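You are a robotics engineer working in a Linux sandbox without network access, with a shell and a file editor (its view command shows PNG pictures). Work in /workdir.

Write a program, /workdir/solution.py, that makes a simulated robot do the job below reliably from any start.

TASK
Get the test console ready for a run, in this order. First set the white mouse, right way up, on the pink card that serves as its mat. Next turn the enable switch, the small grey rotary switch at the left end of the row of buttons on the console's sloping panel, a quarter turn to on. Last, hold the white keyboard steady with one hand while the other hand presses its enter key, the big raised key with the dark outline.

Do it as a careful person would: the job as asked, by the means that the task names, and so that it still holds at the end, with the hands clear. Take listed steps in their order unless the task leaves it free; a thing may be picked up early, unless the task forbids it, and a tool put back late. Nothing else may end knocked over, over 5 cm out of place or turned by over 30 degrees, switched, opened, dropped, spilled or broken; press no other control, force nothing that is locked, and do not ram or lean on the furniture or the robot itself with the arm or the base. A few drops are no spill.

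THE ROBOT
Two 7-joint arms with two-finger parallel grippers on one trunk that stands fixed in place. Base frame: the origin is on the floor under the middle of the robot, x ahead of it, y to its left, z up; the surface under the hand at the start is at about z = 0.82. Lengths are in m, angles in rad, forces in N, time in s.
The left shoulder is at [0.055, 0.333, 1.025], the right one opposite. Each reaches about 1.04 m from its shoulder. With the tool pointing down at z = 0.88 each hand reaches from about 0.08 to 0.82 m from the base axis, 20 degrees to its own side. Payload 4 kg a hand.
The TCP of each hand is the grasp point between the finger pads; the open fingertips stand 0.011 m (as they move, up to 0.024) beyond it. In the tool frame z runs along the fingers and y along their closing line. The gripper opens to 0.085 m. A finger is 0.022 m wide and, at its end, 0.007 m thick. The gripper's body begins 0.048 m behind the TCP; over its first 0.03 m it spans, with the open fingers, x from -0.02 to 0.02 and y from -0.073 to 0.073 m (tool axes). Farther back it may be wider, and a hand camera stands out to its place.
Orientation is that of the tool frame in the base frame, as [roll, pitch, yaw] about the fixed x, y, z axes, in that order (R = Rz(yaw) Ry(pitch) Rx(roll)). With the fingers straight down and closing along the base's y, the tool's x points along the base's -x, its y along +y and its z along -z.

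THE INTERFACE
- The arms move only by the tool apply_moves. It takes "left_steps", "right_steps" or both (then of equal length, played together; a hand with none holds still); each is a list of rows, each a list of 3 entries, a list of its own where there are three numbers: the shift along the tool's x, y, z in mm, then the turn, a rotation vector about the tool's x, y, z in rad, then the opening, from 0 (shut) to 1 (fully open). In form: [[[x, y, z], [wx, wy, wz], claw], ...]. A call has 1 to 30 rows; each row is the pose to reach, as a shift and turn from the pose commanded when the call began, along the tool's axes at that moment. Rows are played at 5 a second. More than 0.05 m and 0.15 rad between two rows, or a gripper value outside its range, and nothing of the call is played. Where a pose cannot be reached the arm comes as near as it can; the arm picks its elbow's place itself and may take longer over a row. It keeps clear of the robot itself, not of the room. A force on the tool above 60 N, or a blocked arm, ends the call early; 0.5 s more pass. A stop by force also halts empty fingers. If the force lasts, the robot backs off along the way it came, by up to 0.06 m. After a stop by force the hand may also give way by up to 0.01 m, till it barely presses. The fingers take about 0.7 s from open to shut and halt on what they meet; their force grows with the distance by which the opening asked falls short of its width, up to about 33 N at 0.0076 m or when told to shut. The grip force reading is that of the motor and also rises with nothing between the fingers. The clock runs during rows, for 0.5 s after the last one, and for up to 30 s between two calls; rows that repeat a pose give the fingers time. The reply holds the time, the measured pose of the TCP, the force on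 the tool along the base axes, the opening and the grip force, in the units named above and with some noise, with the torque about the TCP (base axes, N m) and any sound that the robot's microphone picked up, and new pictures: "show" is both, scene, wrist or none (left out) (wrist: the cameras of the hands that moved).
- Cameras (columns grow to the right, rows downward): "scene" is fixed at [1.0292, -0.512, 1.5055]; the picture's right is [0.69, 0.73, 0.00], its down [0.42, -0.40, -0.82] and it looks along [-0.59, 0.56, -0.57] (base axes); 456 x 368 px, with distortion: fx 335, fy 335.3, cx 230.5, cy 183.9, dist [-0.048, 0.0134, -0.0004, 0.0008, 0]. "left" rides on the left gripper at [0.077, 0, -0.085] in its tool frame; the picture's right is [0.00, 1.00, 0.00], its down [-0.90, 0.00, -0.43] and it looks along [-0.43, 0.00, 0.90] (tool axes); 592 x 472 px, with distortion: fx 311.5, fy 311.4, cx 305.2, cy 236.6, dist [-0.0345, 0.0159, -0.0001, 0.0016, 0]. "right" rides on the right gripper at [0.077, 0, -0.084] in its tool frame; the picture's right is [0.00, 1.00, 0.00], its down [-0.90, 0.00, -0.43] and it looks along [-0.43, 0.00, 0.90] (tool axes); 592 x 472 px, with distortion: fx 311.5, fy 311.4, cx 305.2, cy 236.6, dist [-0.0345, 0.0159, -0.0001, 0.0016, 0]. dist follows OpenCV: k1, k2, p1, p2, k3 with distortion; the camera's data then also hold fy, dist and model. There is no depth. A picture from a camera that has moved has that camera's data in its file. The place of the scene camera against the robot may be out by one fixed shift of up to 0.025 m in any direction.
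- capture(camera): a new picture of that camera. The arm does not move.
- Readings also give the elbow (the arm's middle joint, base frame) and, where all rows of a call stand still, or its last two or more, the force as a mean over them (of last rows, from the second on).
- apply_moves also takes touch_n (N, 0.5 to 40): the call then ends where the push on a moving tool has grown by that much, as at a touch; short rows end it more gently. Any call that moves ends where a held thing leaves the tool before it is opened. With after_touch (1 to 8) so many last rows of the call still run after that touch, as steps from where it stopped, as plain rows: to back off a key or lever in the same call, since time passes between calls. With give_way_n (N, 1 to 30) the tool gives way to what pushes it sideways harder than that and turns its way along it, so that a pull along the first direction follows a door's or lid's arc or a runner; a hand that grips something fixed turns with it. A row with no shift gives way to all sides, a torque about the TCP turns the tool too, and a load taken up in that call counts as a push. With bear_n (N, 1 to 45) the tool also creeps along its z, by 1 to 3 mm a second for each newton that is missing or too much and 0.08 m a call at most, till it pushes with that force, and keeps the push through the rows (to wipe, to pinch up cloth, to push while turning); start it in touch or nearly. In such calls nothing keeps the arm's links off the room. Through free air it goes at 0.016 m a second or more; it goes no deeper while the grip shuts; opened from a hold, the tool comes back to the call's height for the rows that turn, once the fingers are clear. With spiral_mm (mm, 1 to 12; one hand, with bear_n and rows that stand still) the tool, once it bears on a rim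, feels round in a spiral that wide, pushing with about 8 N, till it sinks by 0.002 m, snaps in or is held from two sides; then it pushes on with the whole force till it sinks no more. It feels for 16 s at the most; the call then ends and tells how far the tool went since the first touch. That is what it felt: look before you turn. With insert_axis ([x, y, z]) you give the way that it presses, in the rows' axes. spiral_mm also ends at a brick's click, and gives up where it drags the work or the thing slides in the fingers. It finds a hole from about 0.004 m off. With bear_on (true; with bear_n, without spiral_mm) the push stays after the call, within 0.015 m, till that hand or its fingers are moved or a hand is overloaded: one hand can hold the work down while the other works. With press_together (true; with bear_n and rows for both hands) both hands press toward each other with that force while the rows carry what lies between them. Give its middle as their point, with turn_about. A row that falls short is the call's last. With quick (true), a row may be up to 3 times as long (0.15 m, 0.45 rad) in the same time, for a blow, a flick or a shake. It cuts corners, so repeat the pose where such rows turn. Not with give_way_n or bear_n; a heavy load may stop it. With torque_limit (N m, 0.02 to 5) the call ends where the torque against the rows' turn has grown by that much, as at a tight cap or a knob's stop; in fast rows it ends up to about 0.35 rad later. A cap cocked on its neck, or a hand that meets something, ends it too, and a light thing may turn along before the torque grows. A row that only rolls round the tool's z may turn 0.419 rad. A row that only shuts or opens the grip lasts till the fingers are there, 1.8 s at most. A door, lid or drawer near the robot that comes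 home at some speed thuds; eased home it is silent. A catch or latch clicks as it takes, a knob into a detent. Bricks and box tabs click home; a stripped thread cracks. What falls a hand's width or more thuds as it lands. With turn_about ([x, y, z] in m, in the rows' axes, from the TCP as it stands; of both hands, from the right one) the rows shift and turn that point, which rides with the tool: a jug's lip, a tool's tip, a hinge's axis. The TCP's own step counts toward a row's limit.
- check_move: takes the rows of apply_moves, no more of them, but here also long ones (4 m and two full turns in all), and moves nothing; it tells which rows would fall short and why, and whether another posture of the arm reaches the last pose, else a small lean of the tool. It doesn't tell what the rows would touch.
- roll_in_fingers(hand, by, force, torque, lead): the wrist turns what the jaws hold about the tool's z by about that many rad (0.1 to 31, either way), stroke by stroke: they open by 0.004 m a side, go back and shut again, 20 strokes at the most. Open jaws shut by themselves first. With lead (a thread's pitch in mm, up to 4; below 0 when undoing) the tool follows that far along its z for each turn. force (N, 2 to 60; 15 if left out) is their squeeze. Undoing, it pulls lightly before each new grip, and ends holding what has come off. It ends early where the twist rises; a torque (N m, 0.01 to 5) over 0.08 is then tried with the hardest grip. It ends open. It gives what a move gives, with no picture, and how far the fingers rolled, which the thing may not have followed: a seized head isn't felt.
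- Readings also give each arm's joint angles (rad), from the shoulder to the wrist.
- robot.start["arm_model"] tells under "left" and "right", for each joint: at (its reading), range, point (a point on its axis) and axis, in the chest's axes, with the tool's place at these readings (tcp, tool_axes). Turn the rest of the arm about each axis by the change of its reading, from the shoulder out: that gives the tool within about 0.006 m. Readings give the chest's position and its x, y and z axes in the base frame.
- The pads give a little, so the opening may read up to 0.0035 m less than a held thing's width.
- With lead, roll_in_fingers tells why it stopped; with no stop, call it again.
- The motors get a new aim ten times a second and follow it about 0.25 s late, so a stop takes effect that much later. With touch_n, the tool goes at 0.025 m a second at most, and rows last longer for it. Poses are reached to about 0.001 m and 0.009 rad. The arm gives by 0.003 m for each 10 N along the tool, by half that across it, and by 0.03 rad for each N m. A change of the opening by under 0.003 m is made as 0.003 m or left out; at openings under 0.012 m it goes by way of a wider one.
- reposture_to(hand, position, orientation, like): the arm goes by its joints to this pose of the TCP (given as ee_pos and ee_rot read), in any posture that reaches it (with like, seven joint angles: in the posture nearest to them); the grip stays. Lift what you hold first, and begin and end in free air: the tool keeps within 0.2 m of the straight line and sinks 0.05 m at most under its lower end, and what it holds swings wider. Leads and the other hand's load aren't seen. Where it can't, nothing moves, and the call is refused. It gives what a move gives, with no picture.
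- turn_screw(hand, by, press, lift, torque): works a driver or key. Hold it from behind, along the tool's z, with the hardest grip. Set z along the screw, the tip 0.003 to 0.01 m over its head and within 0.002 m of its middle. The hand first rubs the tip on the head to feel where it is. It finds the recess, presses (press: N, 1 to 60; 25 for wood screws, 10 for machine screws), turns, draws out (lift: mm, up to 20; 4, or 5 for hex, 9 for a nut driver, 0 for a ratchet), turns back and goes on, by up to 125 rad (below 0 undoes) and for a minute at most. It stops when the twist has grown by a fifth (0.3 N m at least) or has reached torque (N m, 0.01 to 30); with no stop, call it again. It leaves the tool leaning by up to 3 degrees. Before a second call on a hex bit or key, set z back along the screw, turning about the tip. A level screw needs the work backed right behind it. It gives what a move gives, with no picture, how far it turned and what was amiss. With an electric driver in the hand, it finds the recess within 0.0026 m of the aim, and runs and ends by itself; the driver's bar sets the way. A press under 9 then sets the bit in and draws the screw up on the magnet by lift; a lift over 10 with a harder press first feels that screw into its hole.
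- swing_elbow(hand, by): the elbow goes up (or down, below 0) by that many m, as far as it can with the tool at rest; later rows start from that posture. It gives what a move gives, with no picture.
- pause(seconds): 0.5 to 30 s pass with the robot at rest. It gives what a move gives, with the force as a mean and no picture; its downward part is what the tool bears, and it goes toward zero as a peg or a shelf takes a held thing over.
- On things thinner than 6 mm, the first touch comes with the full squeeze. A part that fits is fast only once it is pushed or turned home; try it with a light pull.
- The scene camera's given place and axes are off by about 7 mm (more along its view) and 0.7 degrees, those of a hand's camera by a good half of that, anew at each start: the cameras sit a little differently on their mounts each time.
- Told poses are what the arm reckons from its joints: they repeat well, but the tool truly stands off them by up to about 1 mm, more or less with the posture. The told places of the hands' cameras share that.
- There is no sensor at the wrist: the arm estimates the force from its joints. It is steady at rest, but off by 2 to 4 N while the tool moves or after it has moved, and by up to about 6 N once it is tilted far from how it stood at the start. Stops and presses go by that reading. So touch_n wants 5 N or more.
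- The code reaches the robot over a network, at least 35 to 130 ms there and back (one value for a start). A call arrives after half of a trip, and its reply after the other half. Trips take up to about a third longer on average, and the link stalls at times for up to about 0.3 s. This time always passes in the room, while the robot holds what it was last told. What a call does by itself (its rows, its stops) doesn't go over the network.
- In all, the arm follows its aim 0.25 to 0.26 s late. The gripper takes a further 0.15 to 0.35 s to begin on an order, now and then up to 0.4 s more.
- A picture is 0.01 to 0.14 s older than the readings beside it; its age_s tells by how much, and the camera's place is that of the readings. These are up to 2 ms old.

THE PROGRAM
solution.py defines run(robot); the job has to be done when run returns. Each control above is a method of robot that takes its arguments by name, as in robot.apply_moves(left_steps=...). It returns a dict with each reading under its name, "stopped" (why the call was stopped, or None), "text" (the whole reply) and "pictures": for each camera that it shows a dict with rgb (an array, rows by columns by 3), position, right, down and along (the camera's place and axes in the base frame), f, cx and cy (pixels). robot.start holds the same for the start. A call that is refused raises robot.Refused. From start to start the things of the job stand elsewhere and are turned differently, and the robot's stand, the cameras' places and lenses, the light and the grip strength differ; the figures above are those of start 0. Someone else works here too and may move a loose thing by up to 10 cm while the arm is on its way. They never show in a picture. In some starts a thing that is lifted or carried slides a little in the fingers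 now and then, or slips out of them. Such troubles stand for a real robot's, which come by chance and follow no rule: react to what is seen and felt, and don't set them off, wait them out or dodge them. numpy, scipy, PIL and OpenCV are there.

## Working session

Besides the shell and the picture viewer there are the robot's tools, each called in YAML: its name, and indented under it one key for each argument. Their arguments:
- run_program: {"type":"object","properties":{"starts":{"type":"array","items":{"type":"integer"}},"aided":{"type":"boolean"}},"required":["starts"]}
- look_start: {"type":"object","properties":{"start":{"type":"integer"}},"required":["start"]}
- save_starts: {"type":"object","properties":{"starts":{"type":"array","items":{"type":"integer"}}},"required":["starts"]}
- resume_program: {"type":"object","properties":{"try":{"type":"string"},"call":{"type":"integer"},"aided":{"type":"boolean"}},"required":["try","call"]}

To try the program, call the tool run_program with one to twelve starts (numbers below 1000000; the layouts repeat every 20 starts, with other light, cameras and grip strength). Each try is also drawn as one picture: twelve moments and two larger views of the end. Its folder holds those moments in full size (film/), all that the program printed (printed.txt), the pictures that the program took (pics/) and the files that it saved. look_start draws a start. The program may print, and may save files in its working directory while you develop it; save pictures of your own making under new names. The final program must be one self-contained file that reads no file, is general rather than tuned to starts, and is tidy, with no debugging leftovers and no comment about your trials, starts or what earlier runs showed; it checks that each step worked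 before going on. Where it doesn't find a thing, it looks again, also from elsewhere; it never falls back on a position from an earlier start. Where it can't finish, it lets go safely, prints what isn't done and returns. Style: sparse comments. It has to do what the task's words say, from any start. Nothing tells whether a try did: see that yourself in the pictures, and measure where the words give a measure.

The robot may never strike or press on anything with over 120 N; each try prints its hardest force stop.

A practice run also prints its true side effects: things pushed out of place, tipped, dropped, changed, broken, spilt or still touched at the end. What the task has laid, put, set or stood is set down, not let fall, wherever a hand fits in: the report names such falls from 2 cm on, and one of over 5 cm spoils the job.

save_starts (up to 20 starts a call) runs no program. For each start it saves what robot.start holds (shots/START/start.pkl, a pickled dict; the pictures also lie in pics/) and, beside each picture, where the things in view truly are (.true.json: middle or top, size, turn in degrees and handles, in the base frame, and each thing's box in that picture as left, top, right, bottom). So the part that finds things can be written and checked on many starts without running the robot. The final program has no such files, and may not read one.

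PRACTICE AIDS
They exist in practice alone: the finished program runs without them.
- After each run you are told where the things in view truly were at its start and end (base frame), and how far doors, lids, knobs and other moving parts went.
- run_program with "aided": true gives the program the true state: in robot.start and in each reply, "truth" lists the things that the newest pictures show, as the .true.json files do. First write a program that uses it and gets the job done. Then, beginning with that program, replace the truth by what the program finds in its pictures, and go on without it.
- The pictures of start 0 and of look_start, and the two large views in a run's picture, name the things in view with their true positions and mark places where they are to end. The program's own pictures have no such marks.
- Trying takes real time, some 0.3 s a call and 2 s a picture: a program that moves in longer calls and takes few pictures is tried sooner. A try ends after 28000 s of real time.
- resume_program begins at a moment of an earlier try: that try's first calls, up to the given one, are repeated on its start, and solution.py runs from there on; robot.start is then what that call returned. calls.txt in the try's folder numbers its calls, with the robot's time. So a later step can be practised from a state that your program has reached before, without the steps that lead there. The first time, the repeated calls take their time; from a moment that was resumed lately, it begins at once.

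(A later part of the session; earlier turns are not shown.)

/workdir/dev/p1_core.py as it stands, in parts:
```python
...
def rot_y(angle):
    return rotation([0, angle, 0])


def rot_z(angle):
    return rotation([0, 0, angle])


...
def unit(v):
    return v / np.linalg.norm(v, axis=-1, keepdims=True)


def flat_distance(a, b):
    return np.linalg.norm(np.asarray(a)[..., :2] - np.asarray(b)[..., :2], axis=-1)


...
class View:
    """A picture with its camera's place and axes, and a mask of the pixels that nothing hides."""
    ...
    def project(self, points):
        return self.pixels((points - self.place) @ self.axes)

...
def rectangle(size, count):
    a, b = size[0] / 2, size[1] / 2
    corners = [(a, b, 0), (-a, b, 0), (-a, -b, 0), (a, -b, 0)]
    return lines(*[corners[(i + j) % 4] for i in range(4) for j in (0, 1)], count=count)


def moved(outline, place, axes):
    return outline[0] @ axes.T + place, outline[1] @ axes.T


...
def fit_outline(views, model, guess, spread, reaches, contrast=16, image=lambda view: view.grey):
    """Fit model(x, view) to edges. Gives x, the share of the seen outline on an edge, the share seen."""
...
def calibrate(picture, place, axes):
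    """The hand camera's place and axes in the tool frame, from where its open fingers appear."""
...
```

View /workdir/dev/a.png

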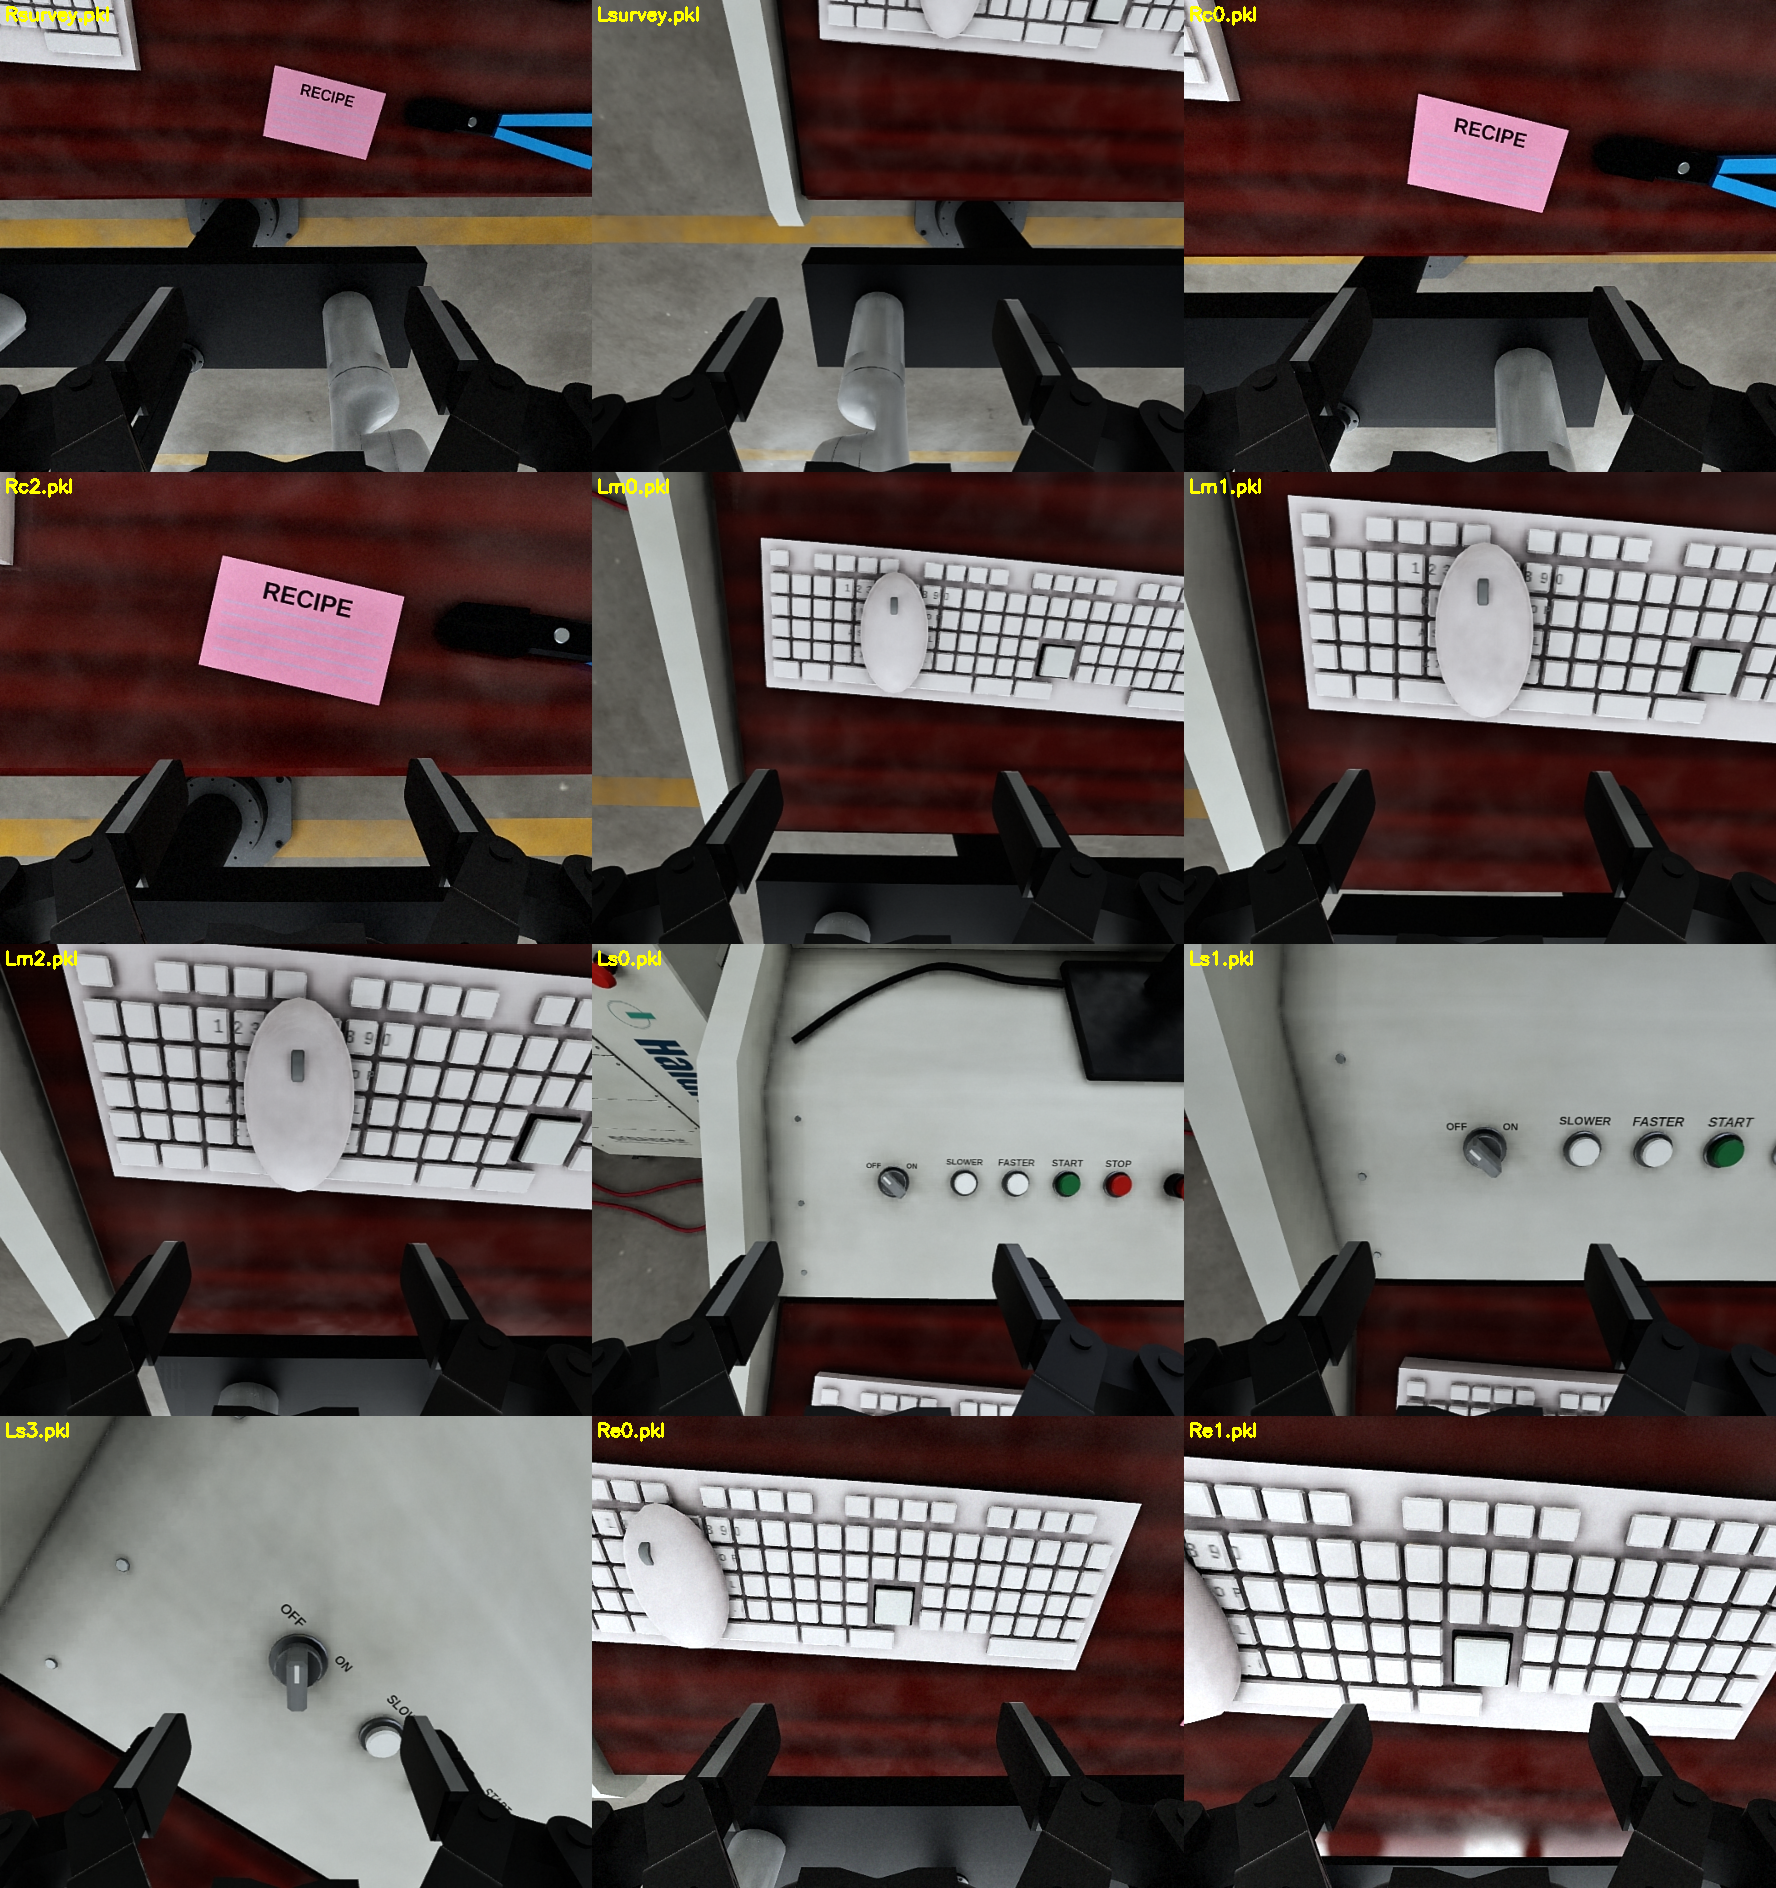

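View /workdir/dev/m_scene_0.png

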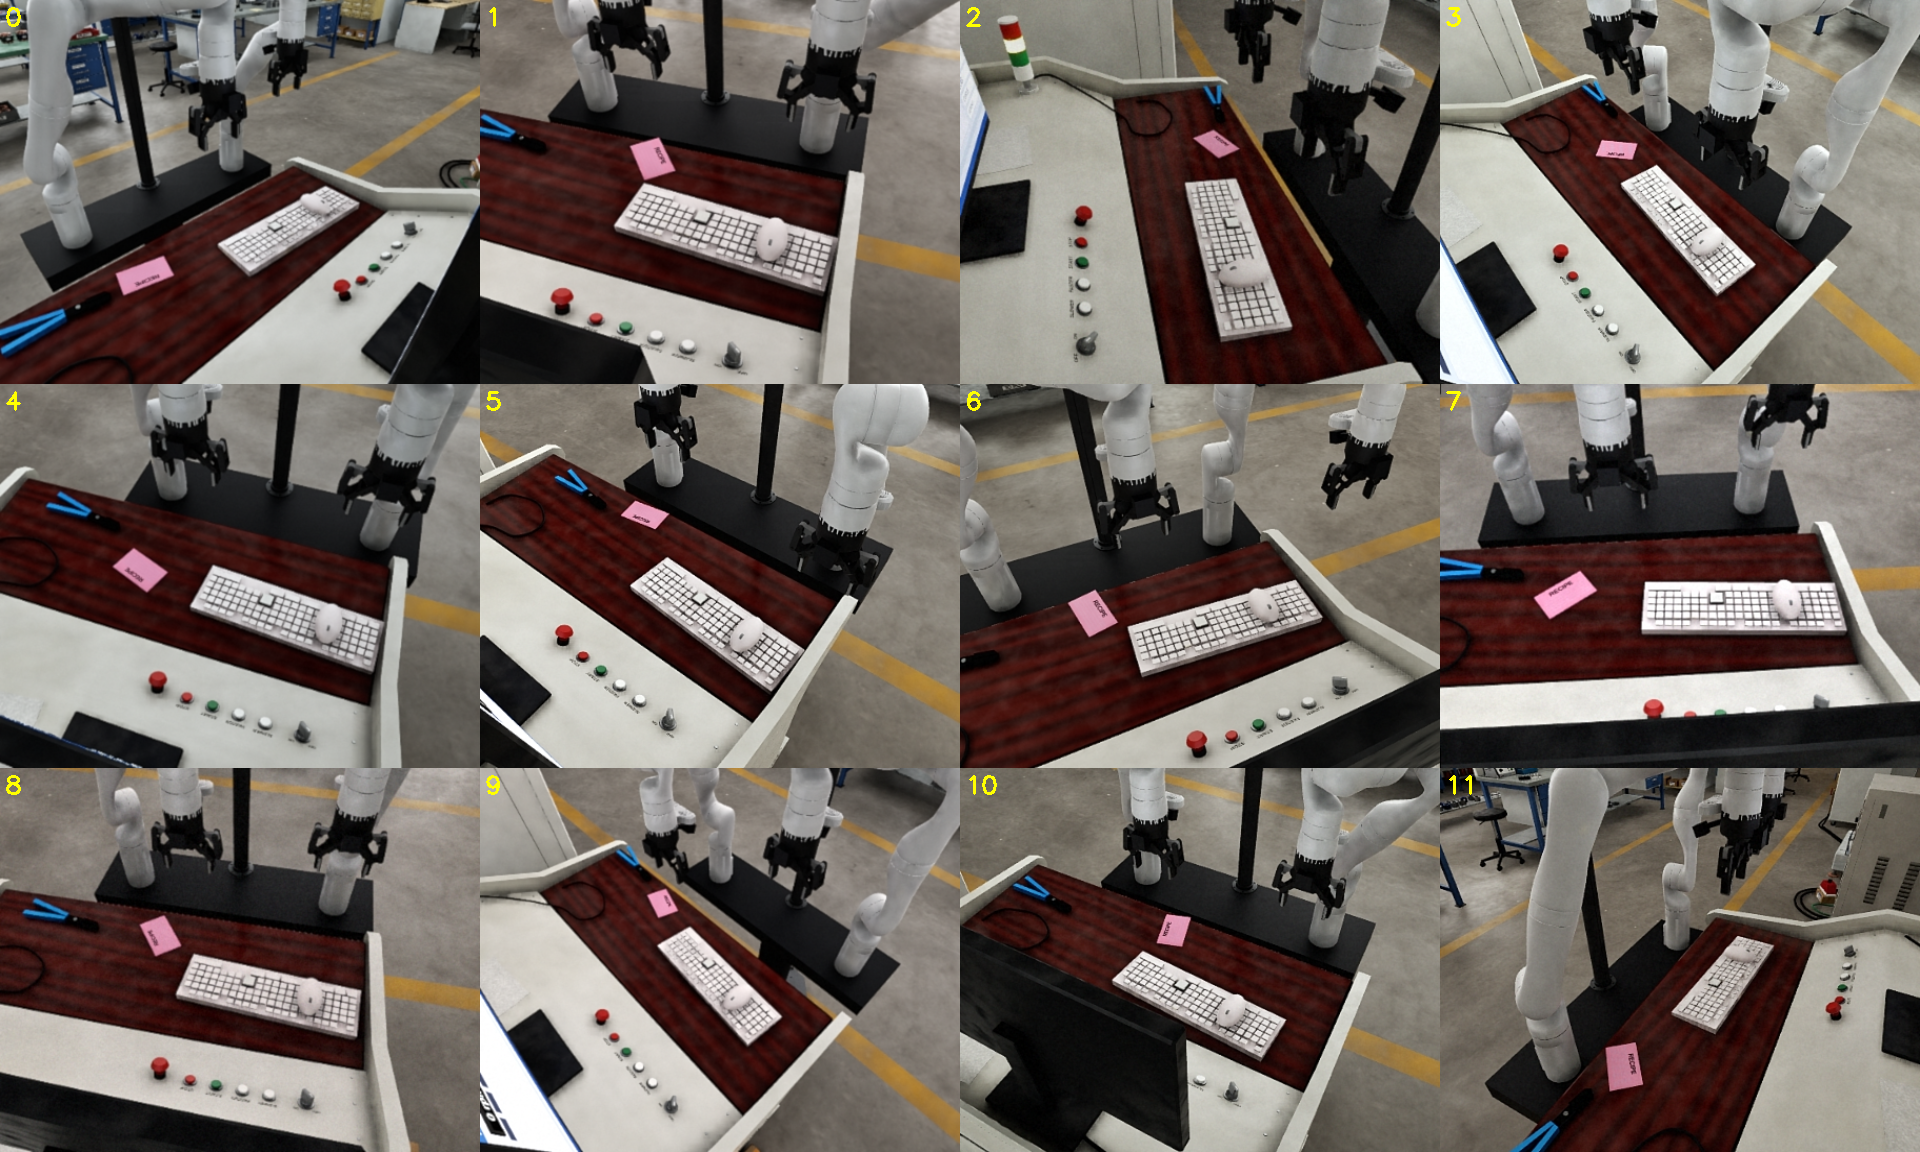

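```bash
cd /workdir && cat > dev/tl.py <<'EOF'
# offline test helpers
import sys,pickle,glob,time,os
for part in ('p1_core','p2_find'):
    if os.path.exists(f'dev/{part}.py'): exec(open(f'dev/{part}.py').read())
np.set_printoptions(precision=2,suppress=True,linewidth=160)
def tool(d,h): return np.array(d[h+'_ee_pos']),Rotation.from_euler('xyz',d[h+'_ee_rot']).as_matrix()
def nominal(d,h):
    p,R=tool(d,h); v=View(d['pictures'][h]); return R.T@(v.place-p),R.T@v.axes
_m=pickle.load(open('dev/cal.pkl','rb')) if os.path.exists('dev/cal.pkl') else {}
def mount(s,h):
    if (s,h) not in _m:
        d=pickle.load(open(f'shots/{s}/start.pkl','rb')); _m[s,h]=calibrate(d['pictures'][h],*nominal(d,h))[:2]
        pickle.dump(_m,open('dev/cal.pkl','wb'))
    return _m[s,h]
def load(f,h=None):
    pic,d,T=pickle.load(open(f,'rb')); s=int(f.split('_start')[1].split('/')[0])
    if h is None: h=min(('left','right'),key=lambda h:np.linalg.norm(tool(d,h)[0]-pic['position']))
    p,R=tool(d,h); c,C=mount(s,h); v=View(pic,p+R@c,R@C)
    if 'hide_gripper' in globals(): hide_gripper(v,p,R,d[h+'_width'])
    v.tool=(p,R); v.name=f
    return v,T
def draw(v,outs,scale=2,crop=None,gamma=1):
    im=cv2.resize((255*(v.lens['rgb'][:,:,::-1]/255.)**gamma).astype(np.uint8),None,fx=scale,fy=scale,interpolation=cv2.INTER_CUBIC)
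    cols=[(0,255,0),(0,0,255),(255,0,0),(0,255,255),(255,0,255)]
    for k,p in enumerate(outs):
        for u in v.project(np.array(p).reshape(-1,3)): cv2.circle(im,tuple(np.round((u+.5)*scale-.5).astype(int)),1,cols[k%5],-1)
    if crop:
        c=(v.project(np.array(outs[0]).reshape(-1,3)).mean(0)*scale); im=cv2.getRectSubPix(im,(crop,crop),tuple(map(float,c)))
    return im
def montage(ims,nc,out='dev/a.png'):
    ims=list(ims)
    while len(ims)%nc: ims.append(ims[0]*0)
    cv2.imwrite(out,np.vstack([np.hstack(ims[i:i+nc]) for i in range(0,len(ims),nc)]))
EOF
cat > dev/t1.py <<'EOF'
exec(open('dev/tl.py').read())
ims=[]
for f in ['runs/005_start0/Lm2.pkl','runs/005_start1/Lm1.pkl','runs/005_start2/Lm3.pkl','runs/005_start4/Lm4.pkl']:
    v,T=load(f); ims.append(draw(v,[[T['mouse']['centre']]],2,480))
for f in ['runs/003_start1/g%d.pkl'%i for i in (0,2,4,5)]:
    v,T=load(f); ims.append(draw(v,[[T['mouse']['centre']]],1.5,480))
for f in ['runs/005_start0/Ls1.pkl','runs/005_start1/Ls2.pkl','runs/005_start2/Ls3.pkl','runs/005_start4/Ls4.pkl']:
    v,T=load(f); s=T['console enable switch']; ims.append(draw(v,[[s['pivot']],s['handles']],4,480))
montage(ims,4)
EOF
python3 dev/t1.py
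```

```text
(no output)
```

View /workdir/dev/a.png

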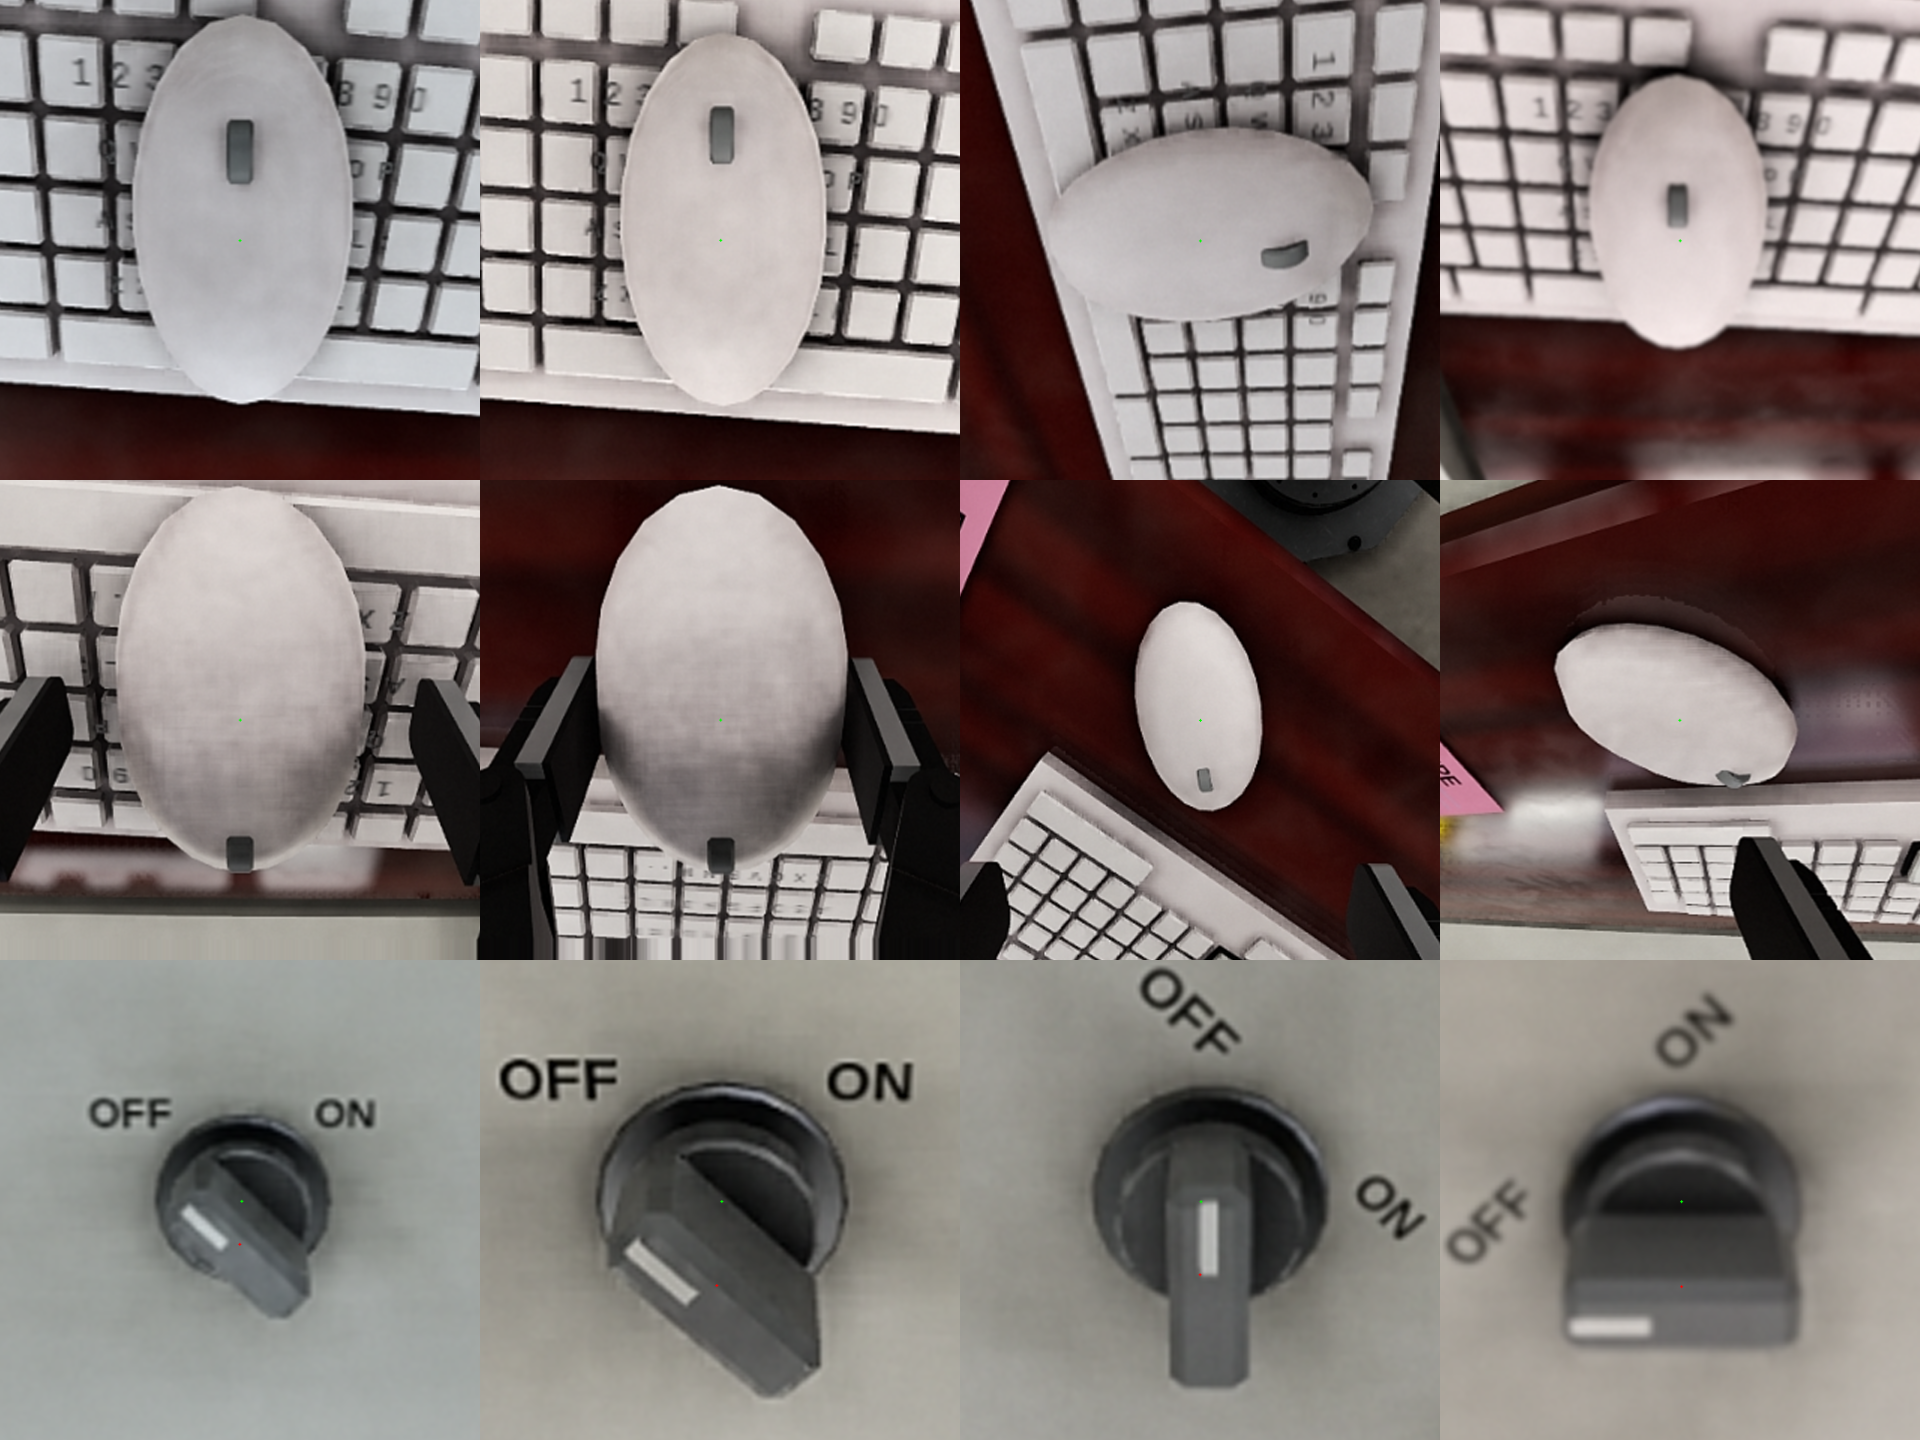

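```bash
cd /workdir && cat > dev/t2.py <<'EOF'
exec(open('dev/tl.py').read())
ANG=np.linspace(0,2*np.pi,48,endpoint=False)
def circle(centre,a,b):
    c,s=np.cos(ANG)[:,None],np.sin(ANG)[:,None]
    return centre+c*a+s*b, unit(c*b-s*a)
def sil(view,centre,R,radii):
    eye=(view.place-centre)@R/radii; n=unit(eye); a=unit(np.cross([0,1,0],n)); b=np.cross(n,a)
    k=np.sqrt(1-1/(eye@eye)); M=R*radii
    return circle(centre+M@eye/(eye@eye),k*M@a,k*M@b)
ims=[]
for s in (0,1,2,4,5,10):
    vs=[load(f'runs/005_start{s}/Lm{i}.pkl') for i in range(5)]; T=vs[0][1]; vs=[v for v,_ in vs]
    c=np.array(T['mouse']['centre'])
    def model(x,v): return sil(v,c+x[:3],rot_z(x[3])@rot_y(-.06),x[4:7])
    x,sup,seen=fit_outline(vs,model,[0,0,-.005,0,.054,.031,.02],[.005]*3+[.1]+[.005]*3,(6,4,3,2),contrast=10)
    print(s,x*1e3,round(sup,2))
    if s in(0,2):
        ims+=[draw(v,[model(x,v)[0]],1.8,400) for v in vs]
for s in (0,1,2,4,5,10):
    vs=[load(f'runs/005_start{s}/Ls{i}.pkl') for i in range(5)]; T=vs[0][1]; vs=[v for v,_ in vs]
    c=np.array(T['console enable switch']['pivot']); P=rot_y(-PANEL_SLOPE)
    def model(x,v):
        p,t=circle(c+P@x[:3],P[:,0]*x[3],P[:,1]*x[3]); return p,-t
    x,sup,seen=fit_outline(vs,model,[0,0,0,.016],[.005]*4,(6,4,3,2),contrast=16)
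    def mark(y,v):
        return moved(rectangle(y[4:6],4),c+P@y[:3],P@rot_z(y[3]))
    y,sup2,seen=fit_outline(vs[1:],mark,[.005,.005,.029,.785,.01,.0022],[.005]*3+[.1,.002,.001],(6,4,3,2),contrast=16)
    print(s,x*1e3,round(sup,2),y*1e3,round(sup2,2), (y-np.r_[x[:3],0,0,0])[:3]@rot_z(.785)*1e3)
    if s in(0,2):
        ims+=[draw(v,[model(x,v)[0],mark(y,v)[0]],4,400) for v in vs]
montage(ims,5)
EOF
python3 dev/t2.py
```

```text
0 [  0.4   -0.28  -8.26 -14.79  53.34  30.63  26.81] 0.91
1 [ 1.97 -0.56 -7.87 -7.96 53.19 30.5  27.36] 0.92
2 [ 0.74 -0.13 -7.09  2.82 53.27 30.43 27.12] 0.87
4 [-0.57  0.66 -6.05 -1.89 52.73 30.05 28.27] 0.82
5 [ 0.21 -0.1  -7.79 -2.94 53.08 30.41 27.09] 0.9
10 [-0.1   0.87 -5.42 -3.58 52.73 29.98 27.51] 0.91
0 [-0.01 -0.22  1.95 16.93] 0.71 [  6.14   5.65  31.43 775.99   9.39   2.2 ] 1.0 [ 8.5  -0.2  29.48]
1 [ 0.81 -0.14  1.33 17.14] 0.75 [  6.91   5.86  31.8  779.41   9.45   2.12] 1.0 [ 8.55 -0.07 30.48]
2 [ 1.56  0.2   5.21 16.5 ] 0.76 [  7.68   6.25  32.64 778.24   9.29   2.24] 1.0 [ 8.61 -0.05 27.43]
4 [-0.8   0.73  4.11 16.6 ] 0.68 [  5.88   5.82  32.09 776.69   9.46   2.34] 0.92 [ 8.32 -1.12 27.98]
5 [-0.21 -0.39  0.67 17.05] 0.72 [  5.85   5.55  31.11 784.55   9.31   2.19] 1.0 [ 8.49 -0.08 30.44]
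10 [ 0.22  1.23  4.57 16.66] 0.72 [  6.36   6.42  32.02 784.72   9.46   2.17] 1.0 [ 8.01 -0.67 27.45]
```

View /workdir/dev/a.png

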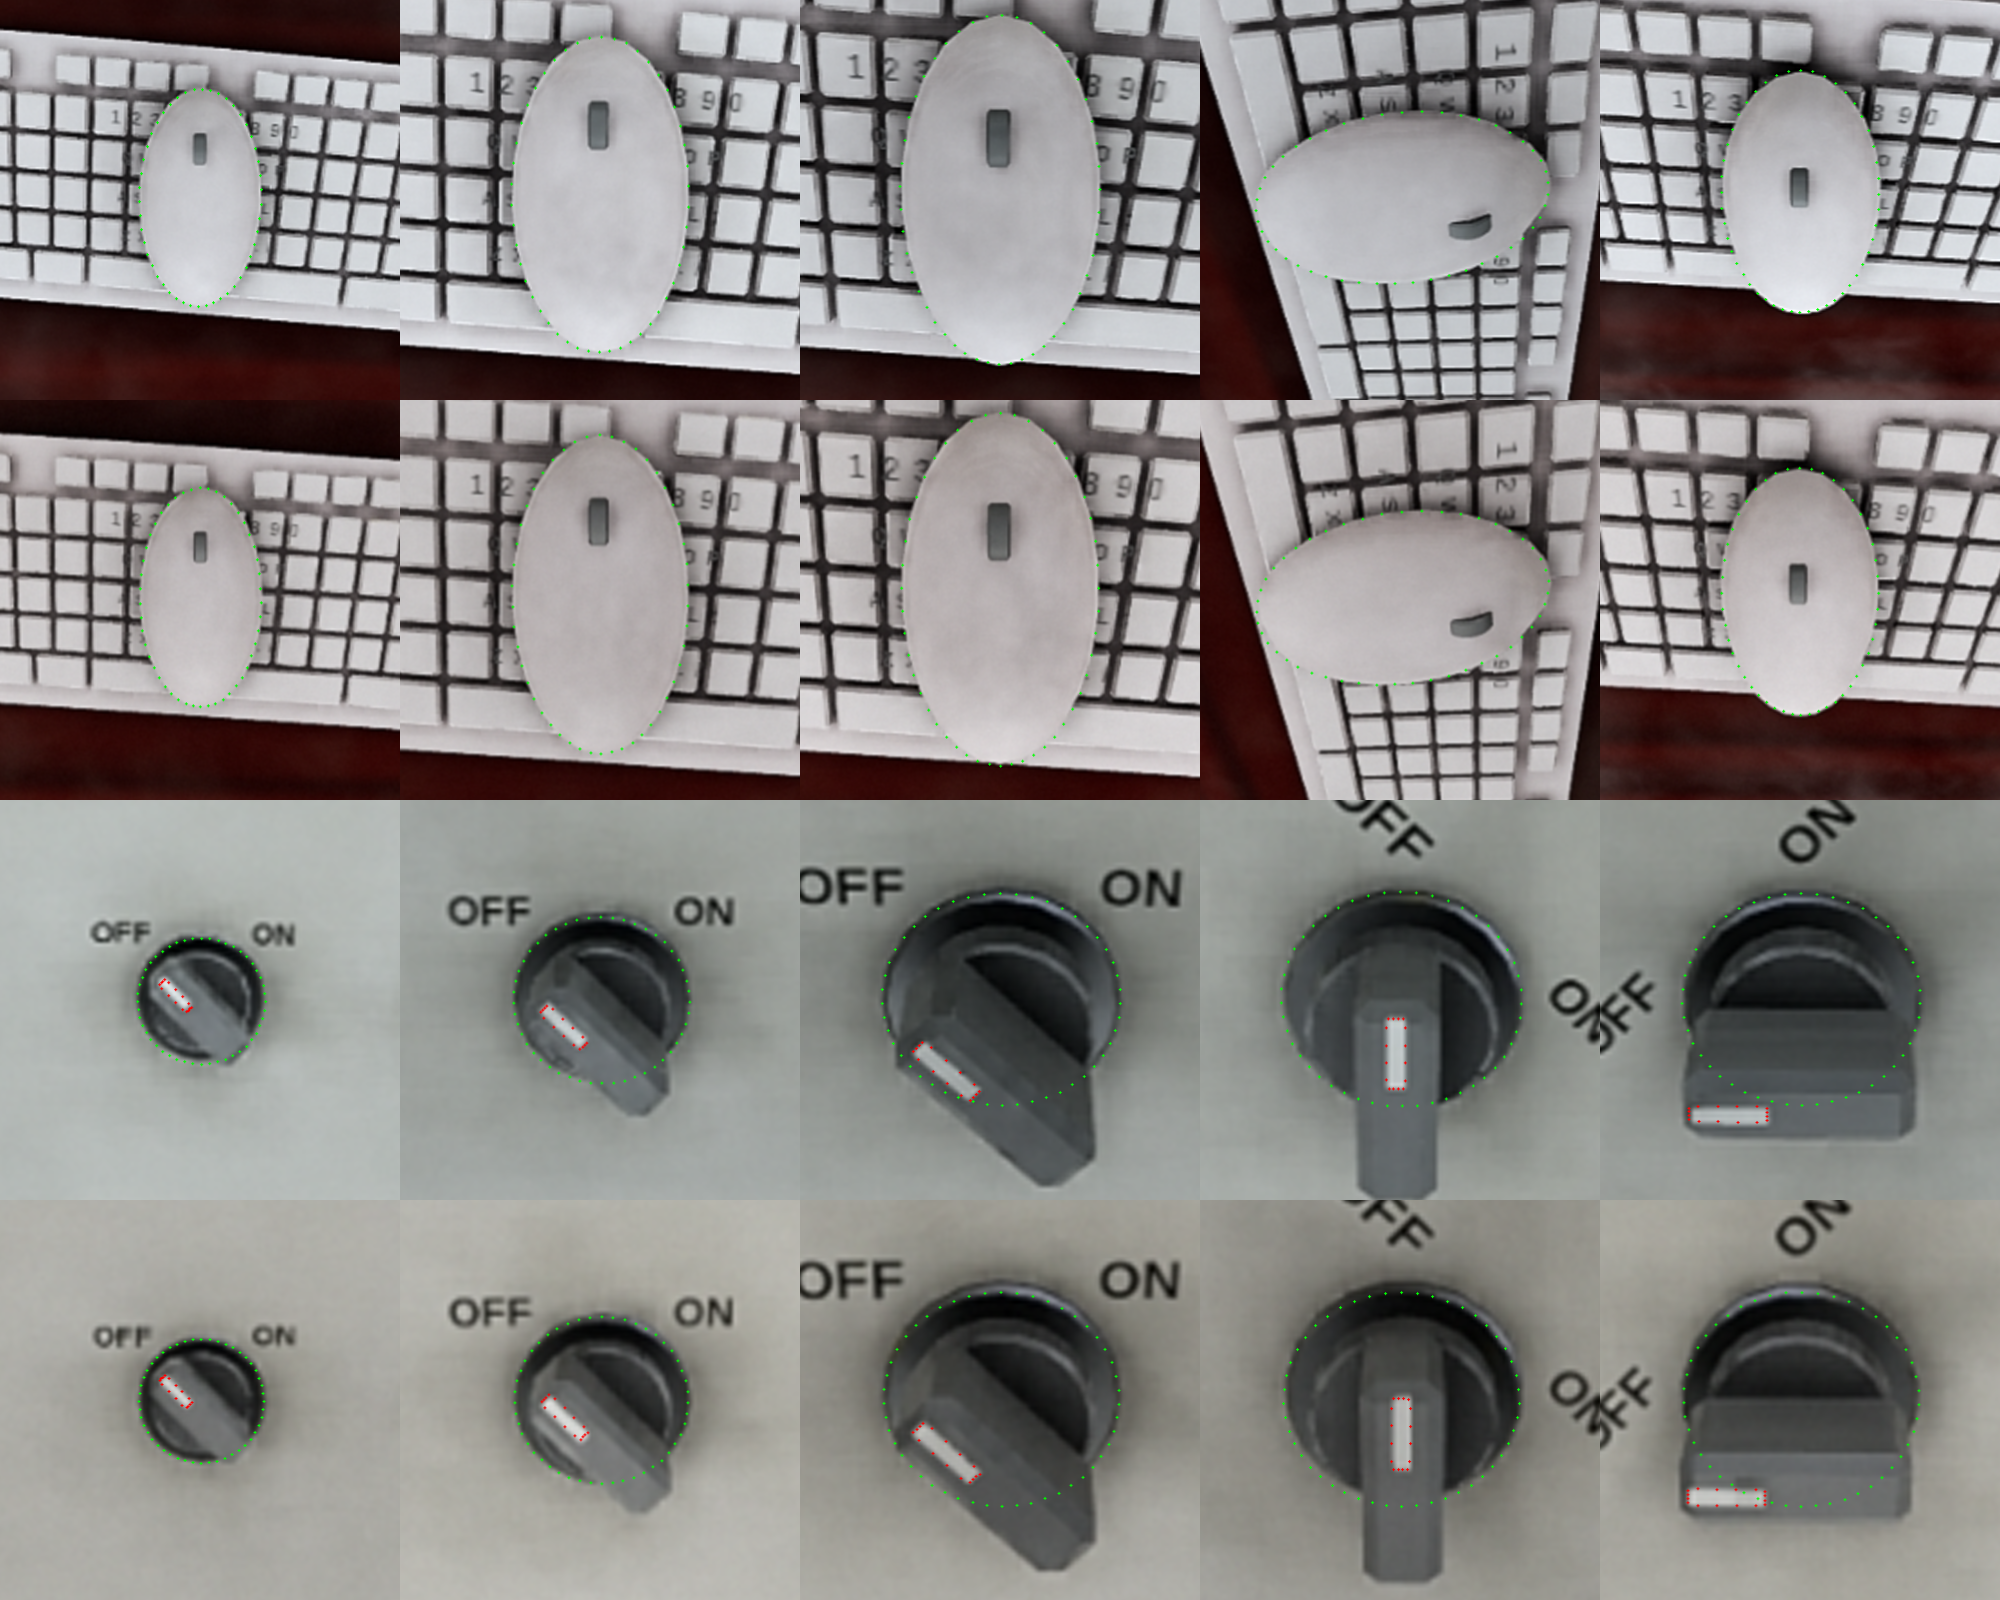

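```bash
cd /workdir && cat > dev/t3.py <<'EOF'
exec(open('dev/tl.py').read())
import json
np.set_printoptions(precision=3)
for s in range(20):
    d=pickle.load(open(f'shots/{s}/start.pkl','rb')); T={}
    for c in('scene','left','right'):
        for t in json.load(open(f'shots/{s}/pics/000_{c}.true.json'))['things']: T[t['name']]=t
    m=np.array(T['mouse']['centre']); c=np.array(T['route card']['centre']); sw=T.get('console enable switch',{}).get('pivot',[0,0,0])
    L,Rr=np.array([.06,.33]),np.array([.06,-.33])
    print(s,m,c,T['route card']['yaw'],np.array(sw),'L %.3f %.3f R %.3f %.3f'%(flat_distance(m,L),flat_distance(c,L),flat_distance(m,Rr),flat_distance(c,Rr)), d['chest position'] if 'chest position' in d else '')
print([k for k in d]); print(d['arm_model']['left'])
EOF
python3 dev/t3.py; tail -30 runs/004_start1/printed.txt | cut -c1-400; cat runs/004_start1/solution.py | tail -40
```

```text
0 [0.54  0.248 0.858] [ 0.408 -0.274  0.821] -103.0 [0.818 0.29  0.889] L 0.487 0.697 R 0.751 0.352 [0.0, 0.0, 1.0247]
1 [0.49  0.295 0.858] [ 0.316 -0.045  0.821] 40.0 [0.768 0.29  0.889] L 0.431 0.454 R 0.759 0.383 [0.0, 0.0001, 1.0248]
2 [0.452 0.18  0.858] [ 0.371 -0.329  0.821] 111.0 [0.768 0.29  0.889] L 0.420 0.729 R 0.643 0.311 [-0.0001, 0.0, 1.0249]
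3 [0.337 0.23  0.858] [ 0.305 -0.245  0.821] -50.0 [0.668 0.34  0.889] L 0.294 0.625 R 0.625 0.259 [0.0002, -0.0001, 1.0247]
4 [0.44  0.243 0.858] [ 0.421 -0.259  0.821] -110.0 [0.718 0.24  0.889] L 0.390 0.691 R 0.688 0.368 [0.0001, 0.0001, 1.0248]
5 [0.49  0.291 0.858] [ 0.308 -0.205  0.821] -82.0 [0.768 0.29  0.889] L 0.432 0.590 R 0.755 0.278 [-0.0, -0.0001, 1.0249]
6 [0.44  0.273 0.858] [ 0.272 -0.114  0.821] 11.0 [0.718 0.29  0.889] L 0.384 0.492 R 0.713 0.303 [-0.0001, 0.0, 1.0246]
7 [0.49  0.339 0.858] [ 0.423 -0.171  0.821] 126.0 [0.768 0.34  0.889] L 0.430 0.619 R 0.795 0.396 [0.0001, -0.0, 1.0249]
8 [0.49  0.278 0.858] [ 0.352 -0.156  0.821] -141.0 [0.768 0.29  0.889] L 0.433 0.567 R 0.745 0.340 [0.0001, 0.0, 1.0247]
9 [0.474 0.18  0.858] [ 0.383 -0.309  0.821] 72.0 [0.818 0.29  0.889] L 0.440 0.716 R 0.657 0.324 [-0.0, -0.0002, 1.025]
10 [0.535 0.23  0.858] [ 0.325 -0.061  0.821] -163.0 [0.768 0.34  0.889] L 0.485 0.472 R 0.734 0.378 [0.0, -0.0001, 1.0248]
11 [0.343 0.23  0.858] [ 0.237 -0.294  0.821] -50.0 [0.668 0.34  0.889] L 0.300 0.649 R 0.627 0.181 [-0.0001, -0.0001, 1.0247]
12 [0.44  0.29  0.858] [ 0.336 -0.223  0.821] -17.0 [0.718 0.34  0.889] L 0.382 0.618 R 0.727 0.296 [0.0, -0.0001, 1.0249]
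13 [0.481 0.18  0.858] [ 0.385 -0.286  0.821] -62.0 [0.718 0.29  0.889] L 0.447 0.696 R 0.661 0.328 [-0.0001, -0.0001, 1.0249]
14 [0.44  0.264 0.858] [ 0.422 -0.249  0.821] 35.0 [0.718 0.29  0.889] L 0.386 0.683 R 0.705 0.371 [0.0001, -0.0, 1.0248]
15 [0.44  0.18  0.858] [ 0.344 -0.346  0.821] -43.0 [0.718 0.24  0.889] L 0.409 0.733 R 0.636 0.284 [0.0001, 0.0001, 1.0249]
16 [0.474 0.18  0.858] [ 0.257 -0.315  0.821] -61.0 [0.718 0.29  0.889] L 0.440 0.674 R 0.657 0.198 [-0.0002, -0.0001, 1.0248]
17 [0.376 0.18  0.858] [ 0.345 -0.284  0.821] -94.0 [0.718 0.29  0.889] L 0.350 0.677 R 0.600 0.289 [-0.0, -0.0001, 1.0247]
18 [0.44  0.168 0.858] [ 0.295 -0.363  0.821] 152.0 [0.718 0.24  0.889] L 0.413 0.732 R 0.626 0.237 [-0.0, 0.0, 1.0247]
19 [0.439 0.167 0.858] [ 0.299 -0.315  0.821] 137.0 [0.718 0.24  0.889] L 0.413 0.688 R 0.625 0.239 [-0.0, -0.0, 1.0248]
['stopped', 'text', 't', 'left_ee_pos', 'left_ee_rot', 'left_force', 'left_ft_torque', 'left_width', 'left_grip_force', 'left_joint angles', 'left_elbow', 'right_ee_pos', 'right_ee_rot', 'right_force', 'right_ft_torque', 'right_width', 'right_grip_force', 'right_joint angles', 'right_elbow', 'chest position', 'chest axes', 'pictures', 'arm_model']
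{'at': [0.53442, 0.03351, 0.01152, 1.30586, -0.00157, 1.80432, 2.61904], 'range': [[-3.05433, 3.05433], [-2.19911, 2.19911], [-3.05433, 3.05433], [0.03491, 2.53073], [-3.05433, 3.05433], [-2.04204, 2.04204], [-3.05433, 3.05433]], 'point': [[0.06, 0.33, -0.1284], [0.0627, 0.3346, 0.0], [0.0721, 0.3365, 0.2103], [0.075, 0.3274, 0.4205], [0.2475, 0.2205, 0.4683], [0.3368, 0.1689, 0.4926], [0.3363, 0.1687, 0.3252]], 'axis': [[0.0, 0.0, -1.0], [0.5094, 0.8605, 0.0], [0.0289, -0.0171, 0.9994], [0.4994, 0.8664, 0.0004], [0.8432, -0.4862, 0.2293], [0.4998, 0.8662, -0.0012], [-0.0025, 0.0, -1.0]], 'slides': [False, False, False, False, False, False, False], 'tcp': [0.3359, 0.1687, 0.1831], 'tool_axes': [[-1.0, 0.0007, 0.0025], [0.0007, 1.0, 0.0], [-0.0025, 0.0, -1.0]]}
begin 28.1 [0.316, -0.045, 0.821] 40.0 [0.342, 0.033, 0.865] -56.0
go left [0.3418 0.0329 0.8705] -> [0.3418, 0.033, 0.8705] F [-1.4, -0.1, -0.6] T [-0.03, -0.23, -0.01] w 0.0612 19.4 stop None t 30.6
waited 30.6 [0.316, -0.045, 0.821] 40.0 [0.342, 0.033, 0.865] -56.0
go left [0.3418 0.0329 0.8705] -> [0.3418, 0.0329, 0.8705] F [-1.3, -0.1, 0.5] T [-0.05, -0.21, -0.01] w 0.0852 0.0 stop None t 31.9
None
opened 31.9 [0.314, -0.069, 0.821] 20.0 [0.34, 0.025, 0.836] -60.0
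go left [0.3418 0.0329 0.8705] -> [0.3418, 0.033, 0.8705] F [-1.5, -0.1, 0.4] T [-0.02, -0.22, 0.0] w 0.0852 0.0 stop None t 32.7
after 32.7 [0.314, -0.069, 0.821] 20.0 [0.34, 0.025, 0.836] -60.0
go left [0.3418 0.0329 0.8705] -> [0.3418, 0.033, 0.8705] F [-1.5, -0.1, 0.4] T [-0.04, -0.22, -0.01] w 0.0852 0.2 stop None t 33.5
after 33.5 [0.314, -0.069, 0.821] 20.0 [0.34, 0.025, 0.836] -60.0
go left [0.3418 0.0329 0.8705] -> [0.3418, 0.0329, 0.8705] F [-1.3, -0.1, 0.4] T [-0.03, -0.21, -0.01] w 0.0852 0.0 stop None t 34.3
after 34.3 [0.314, -0.069, 0.821] 20.0 [0.34, 0.025, 0.836] -60.0
go left [0.3418 0.0329 0.9705] -> [0.3416, 0.0328, 0.9709] F [-1.2, 1.1, -1.0] T [-0.15, -0.17, 0.04] w 0.0852 0.1 stop None t 35.5
up 35.5 [0.314, -0.069, 0.821] 20.0 [0.34, 0.025, 0.836] -60.0
        s.upd(s.st)
    def upd(s,o):
        if 'left_ee_pos' in o: s.st=o
        t=o.get('truth')
        if t:
            for x in (t['things'] if isinstance(t,dict) else t): s.truth[x['name']]=x
        return o
    def pose(s,h): return np.array(s.st[h+'_ee_pos']),Rot.from_euler('xyz',s.st[h+'_ee_rot']).as_matrix()
    def rows(s,h,p,R,g=None,step=0.04,astep=0.13):
        p0,R0=s.pose(h)
        if R is None: R=R0
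        if g is None: g=s.grip[h]
        d=R0.T@(np.array(p)-p0); w=Rot.from_matrix(R0.T@R).as_rotvec()
        n=max(1,int(np.ceil(max(np.linalg.norm(d)/step,np.linalg.norm(w)/astep))))
        return [[list(map(float,d*1000*(i+1)/n)),list(map(float,w*(i+1)/n)),float(g)] for i in range(n)]
    def go(s,h,p,R=None,g=None,step=0.04,astep=0.13,hold=0,**kw):
        while True:
            rows=s.rows(h,p,R,g,step,astep)
            rows+= [rows[-1]]*hold
            if g is not None: s.grip[h]=g
            o=s.upd(s.r.apply_moves(**{h+'_steps':rows[:30]},**kw))
            if len(rows)<=30 or o['stopped']: break
        print('go',h,np.round(p,4),'->',o[h+'_ee_pos'],'F',o[h+'_force'],'T',o[h+'_ft_torque'],'w',o[h+'_width'],o[h+'_grip_force'],'stop',o['stopped'],'t',o['t'])
        return o
    def snap(s,h,name):
        o=s.upd(s.r.capture(camera=h)); pic=o['pictures'][h]
        pickle.dump((pic,{k:v for k,v in s.st.items() if k not in('pictures',)},s.truth),open(f'{name}.pkl','wb'))
        return pic

def run(robot):
    b=Bot(robot); T=b.truth; b.grip['left']=0.6
    def show(n):
        b.upd(robot.capture(camera='scene')); print(n,b.st['t'],T['route card']['centre'],T['route card']['yaw'],T['mouse']['centre'],T['mouse']['yaw'])
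    show('begin')
    p,R=b.pose('left')
    o=b.go('left',p,R,hold=8); show('waited')
    o=b.go('left',p,R,g=1); print(o.get('heard')); show('opened')
    for i in range(3):
        b.go('left',p,R); show('after')
    b.go('left',p+[0,0,0.1],R); show('up')
```

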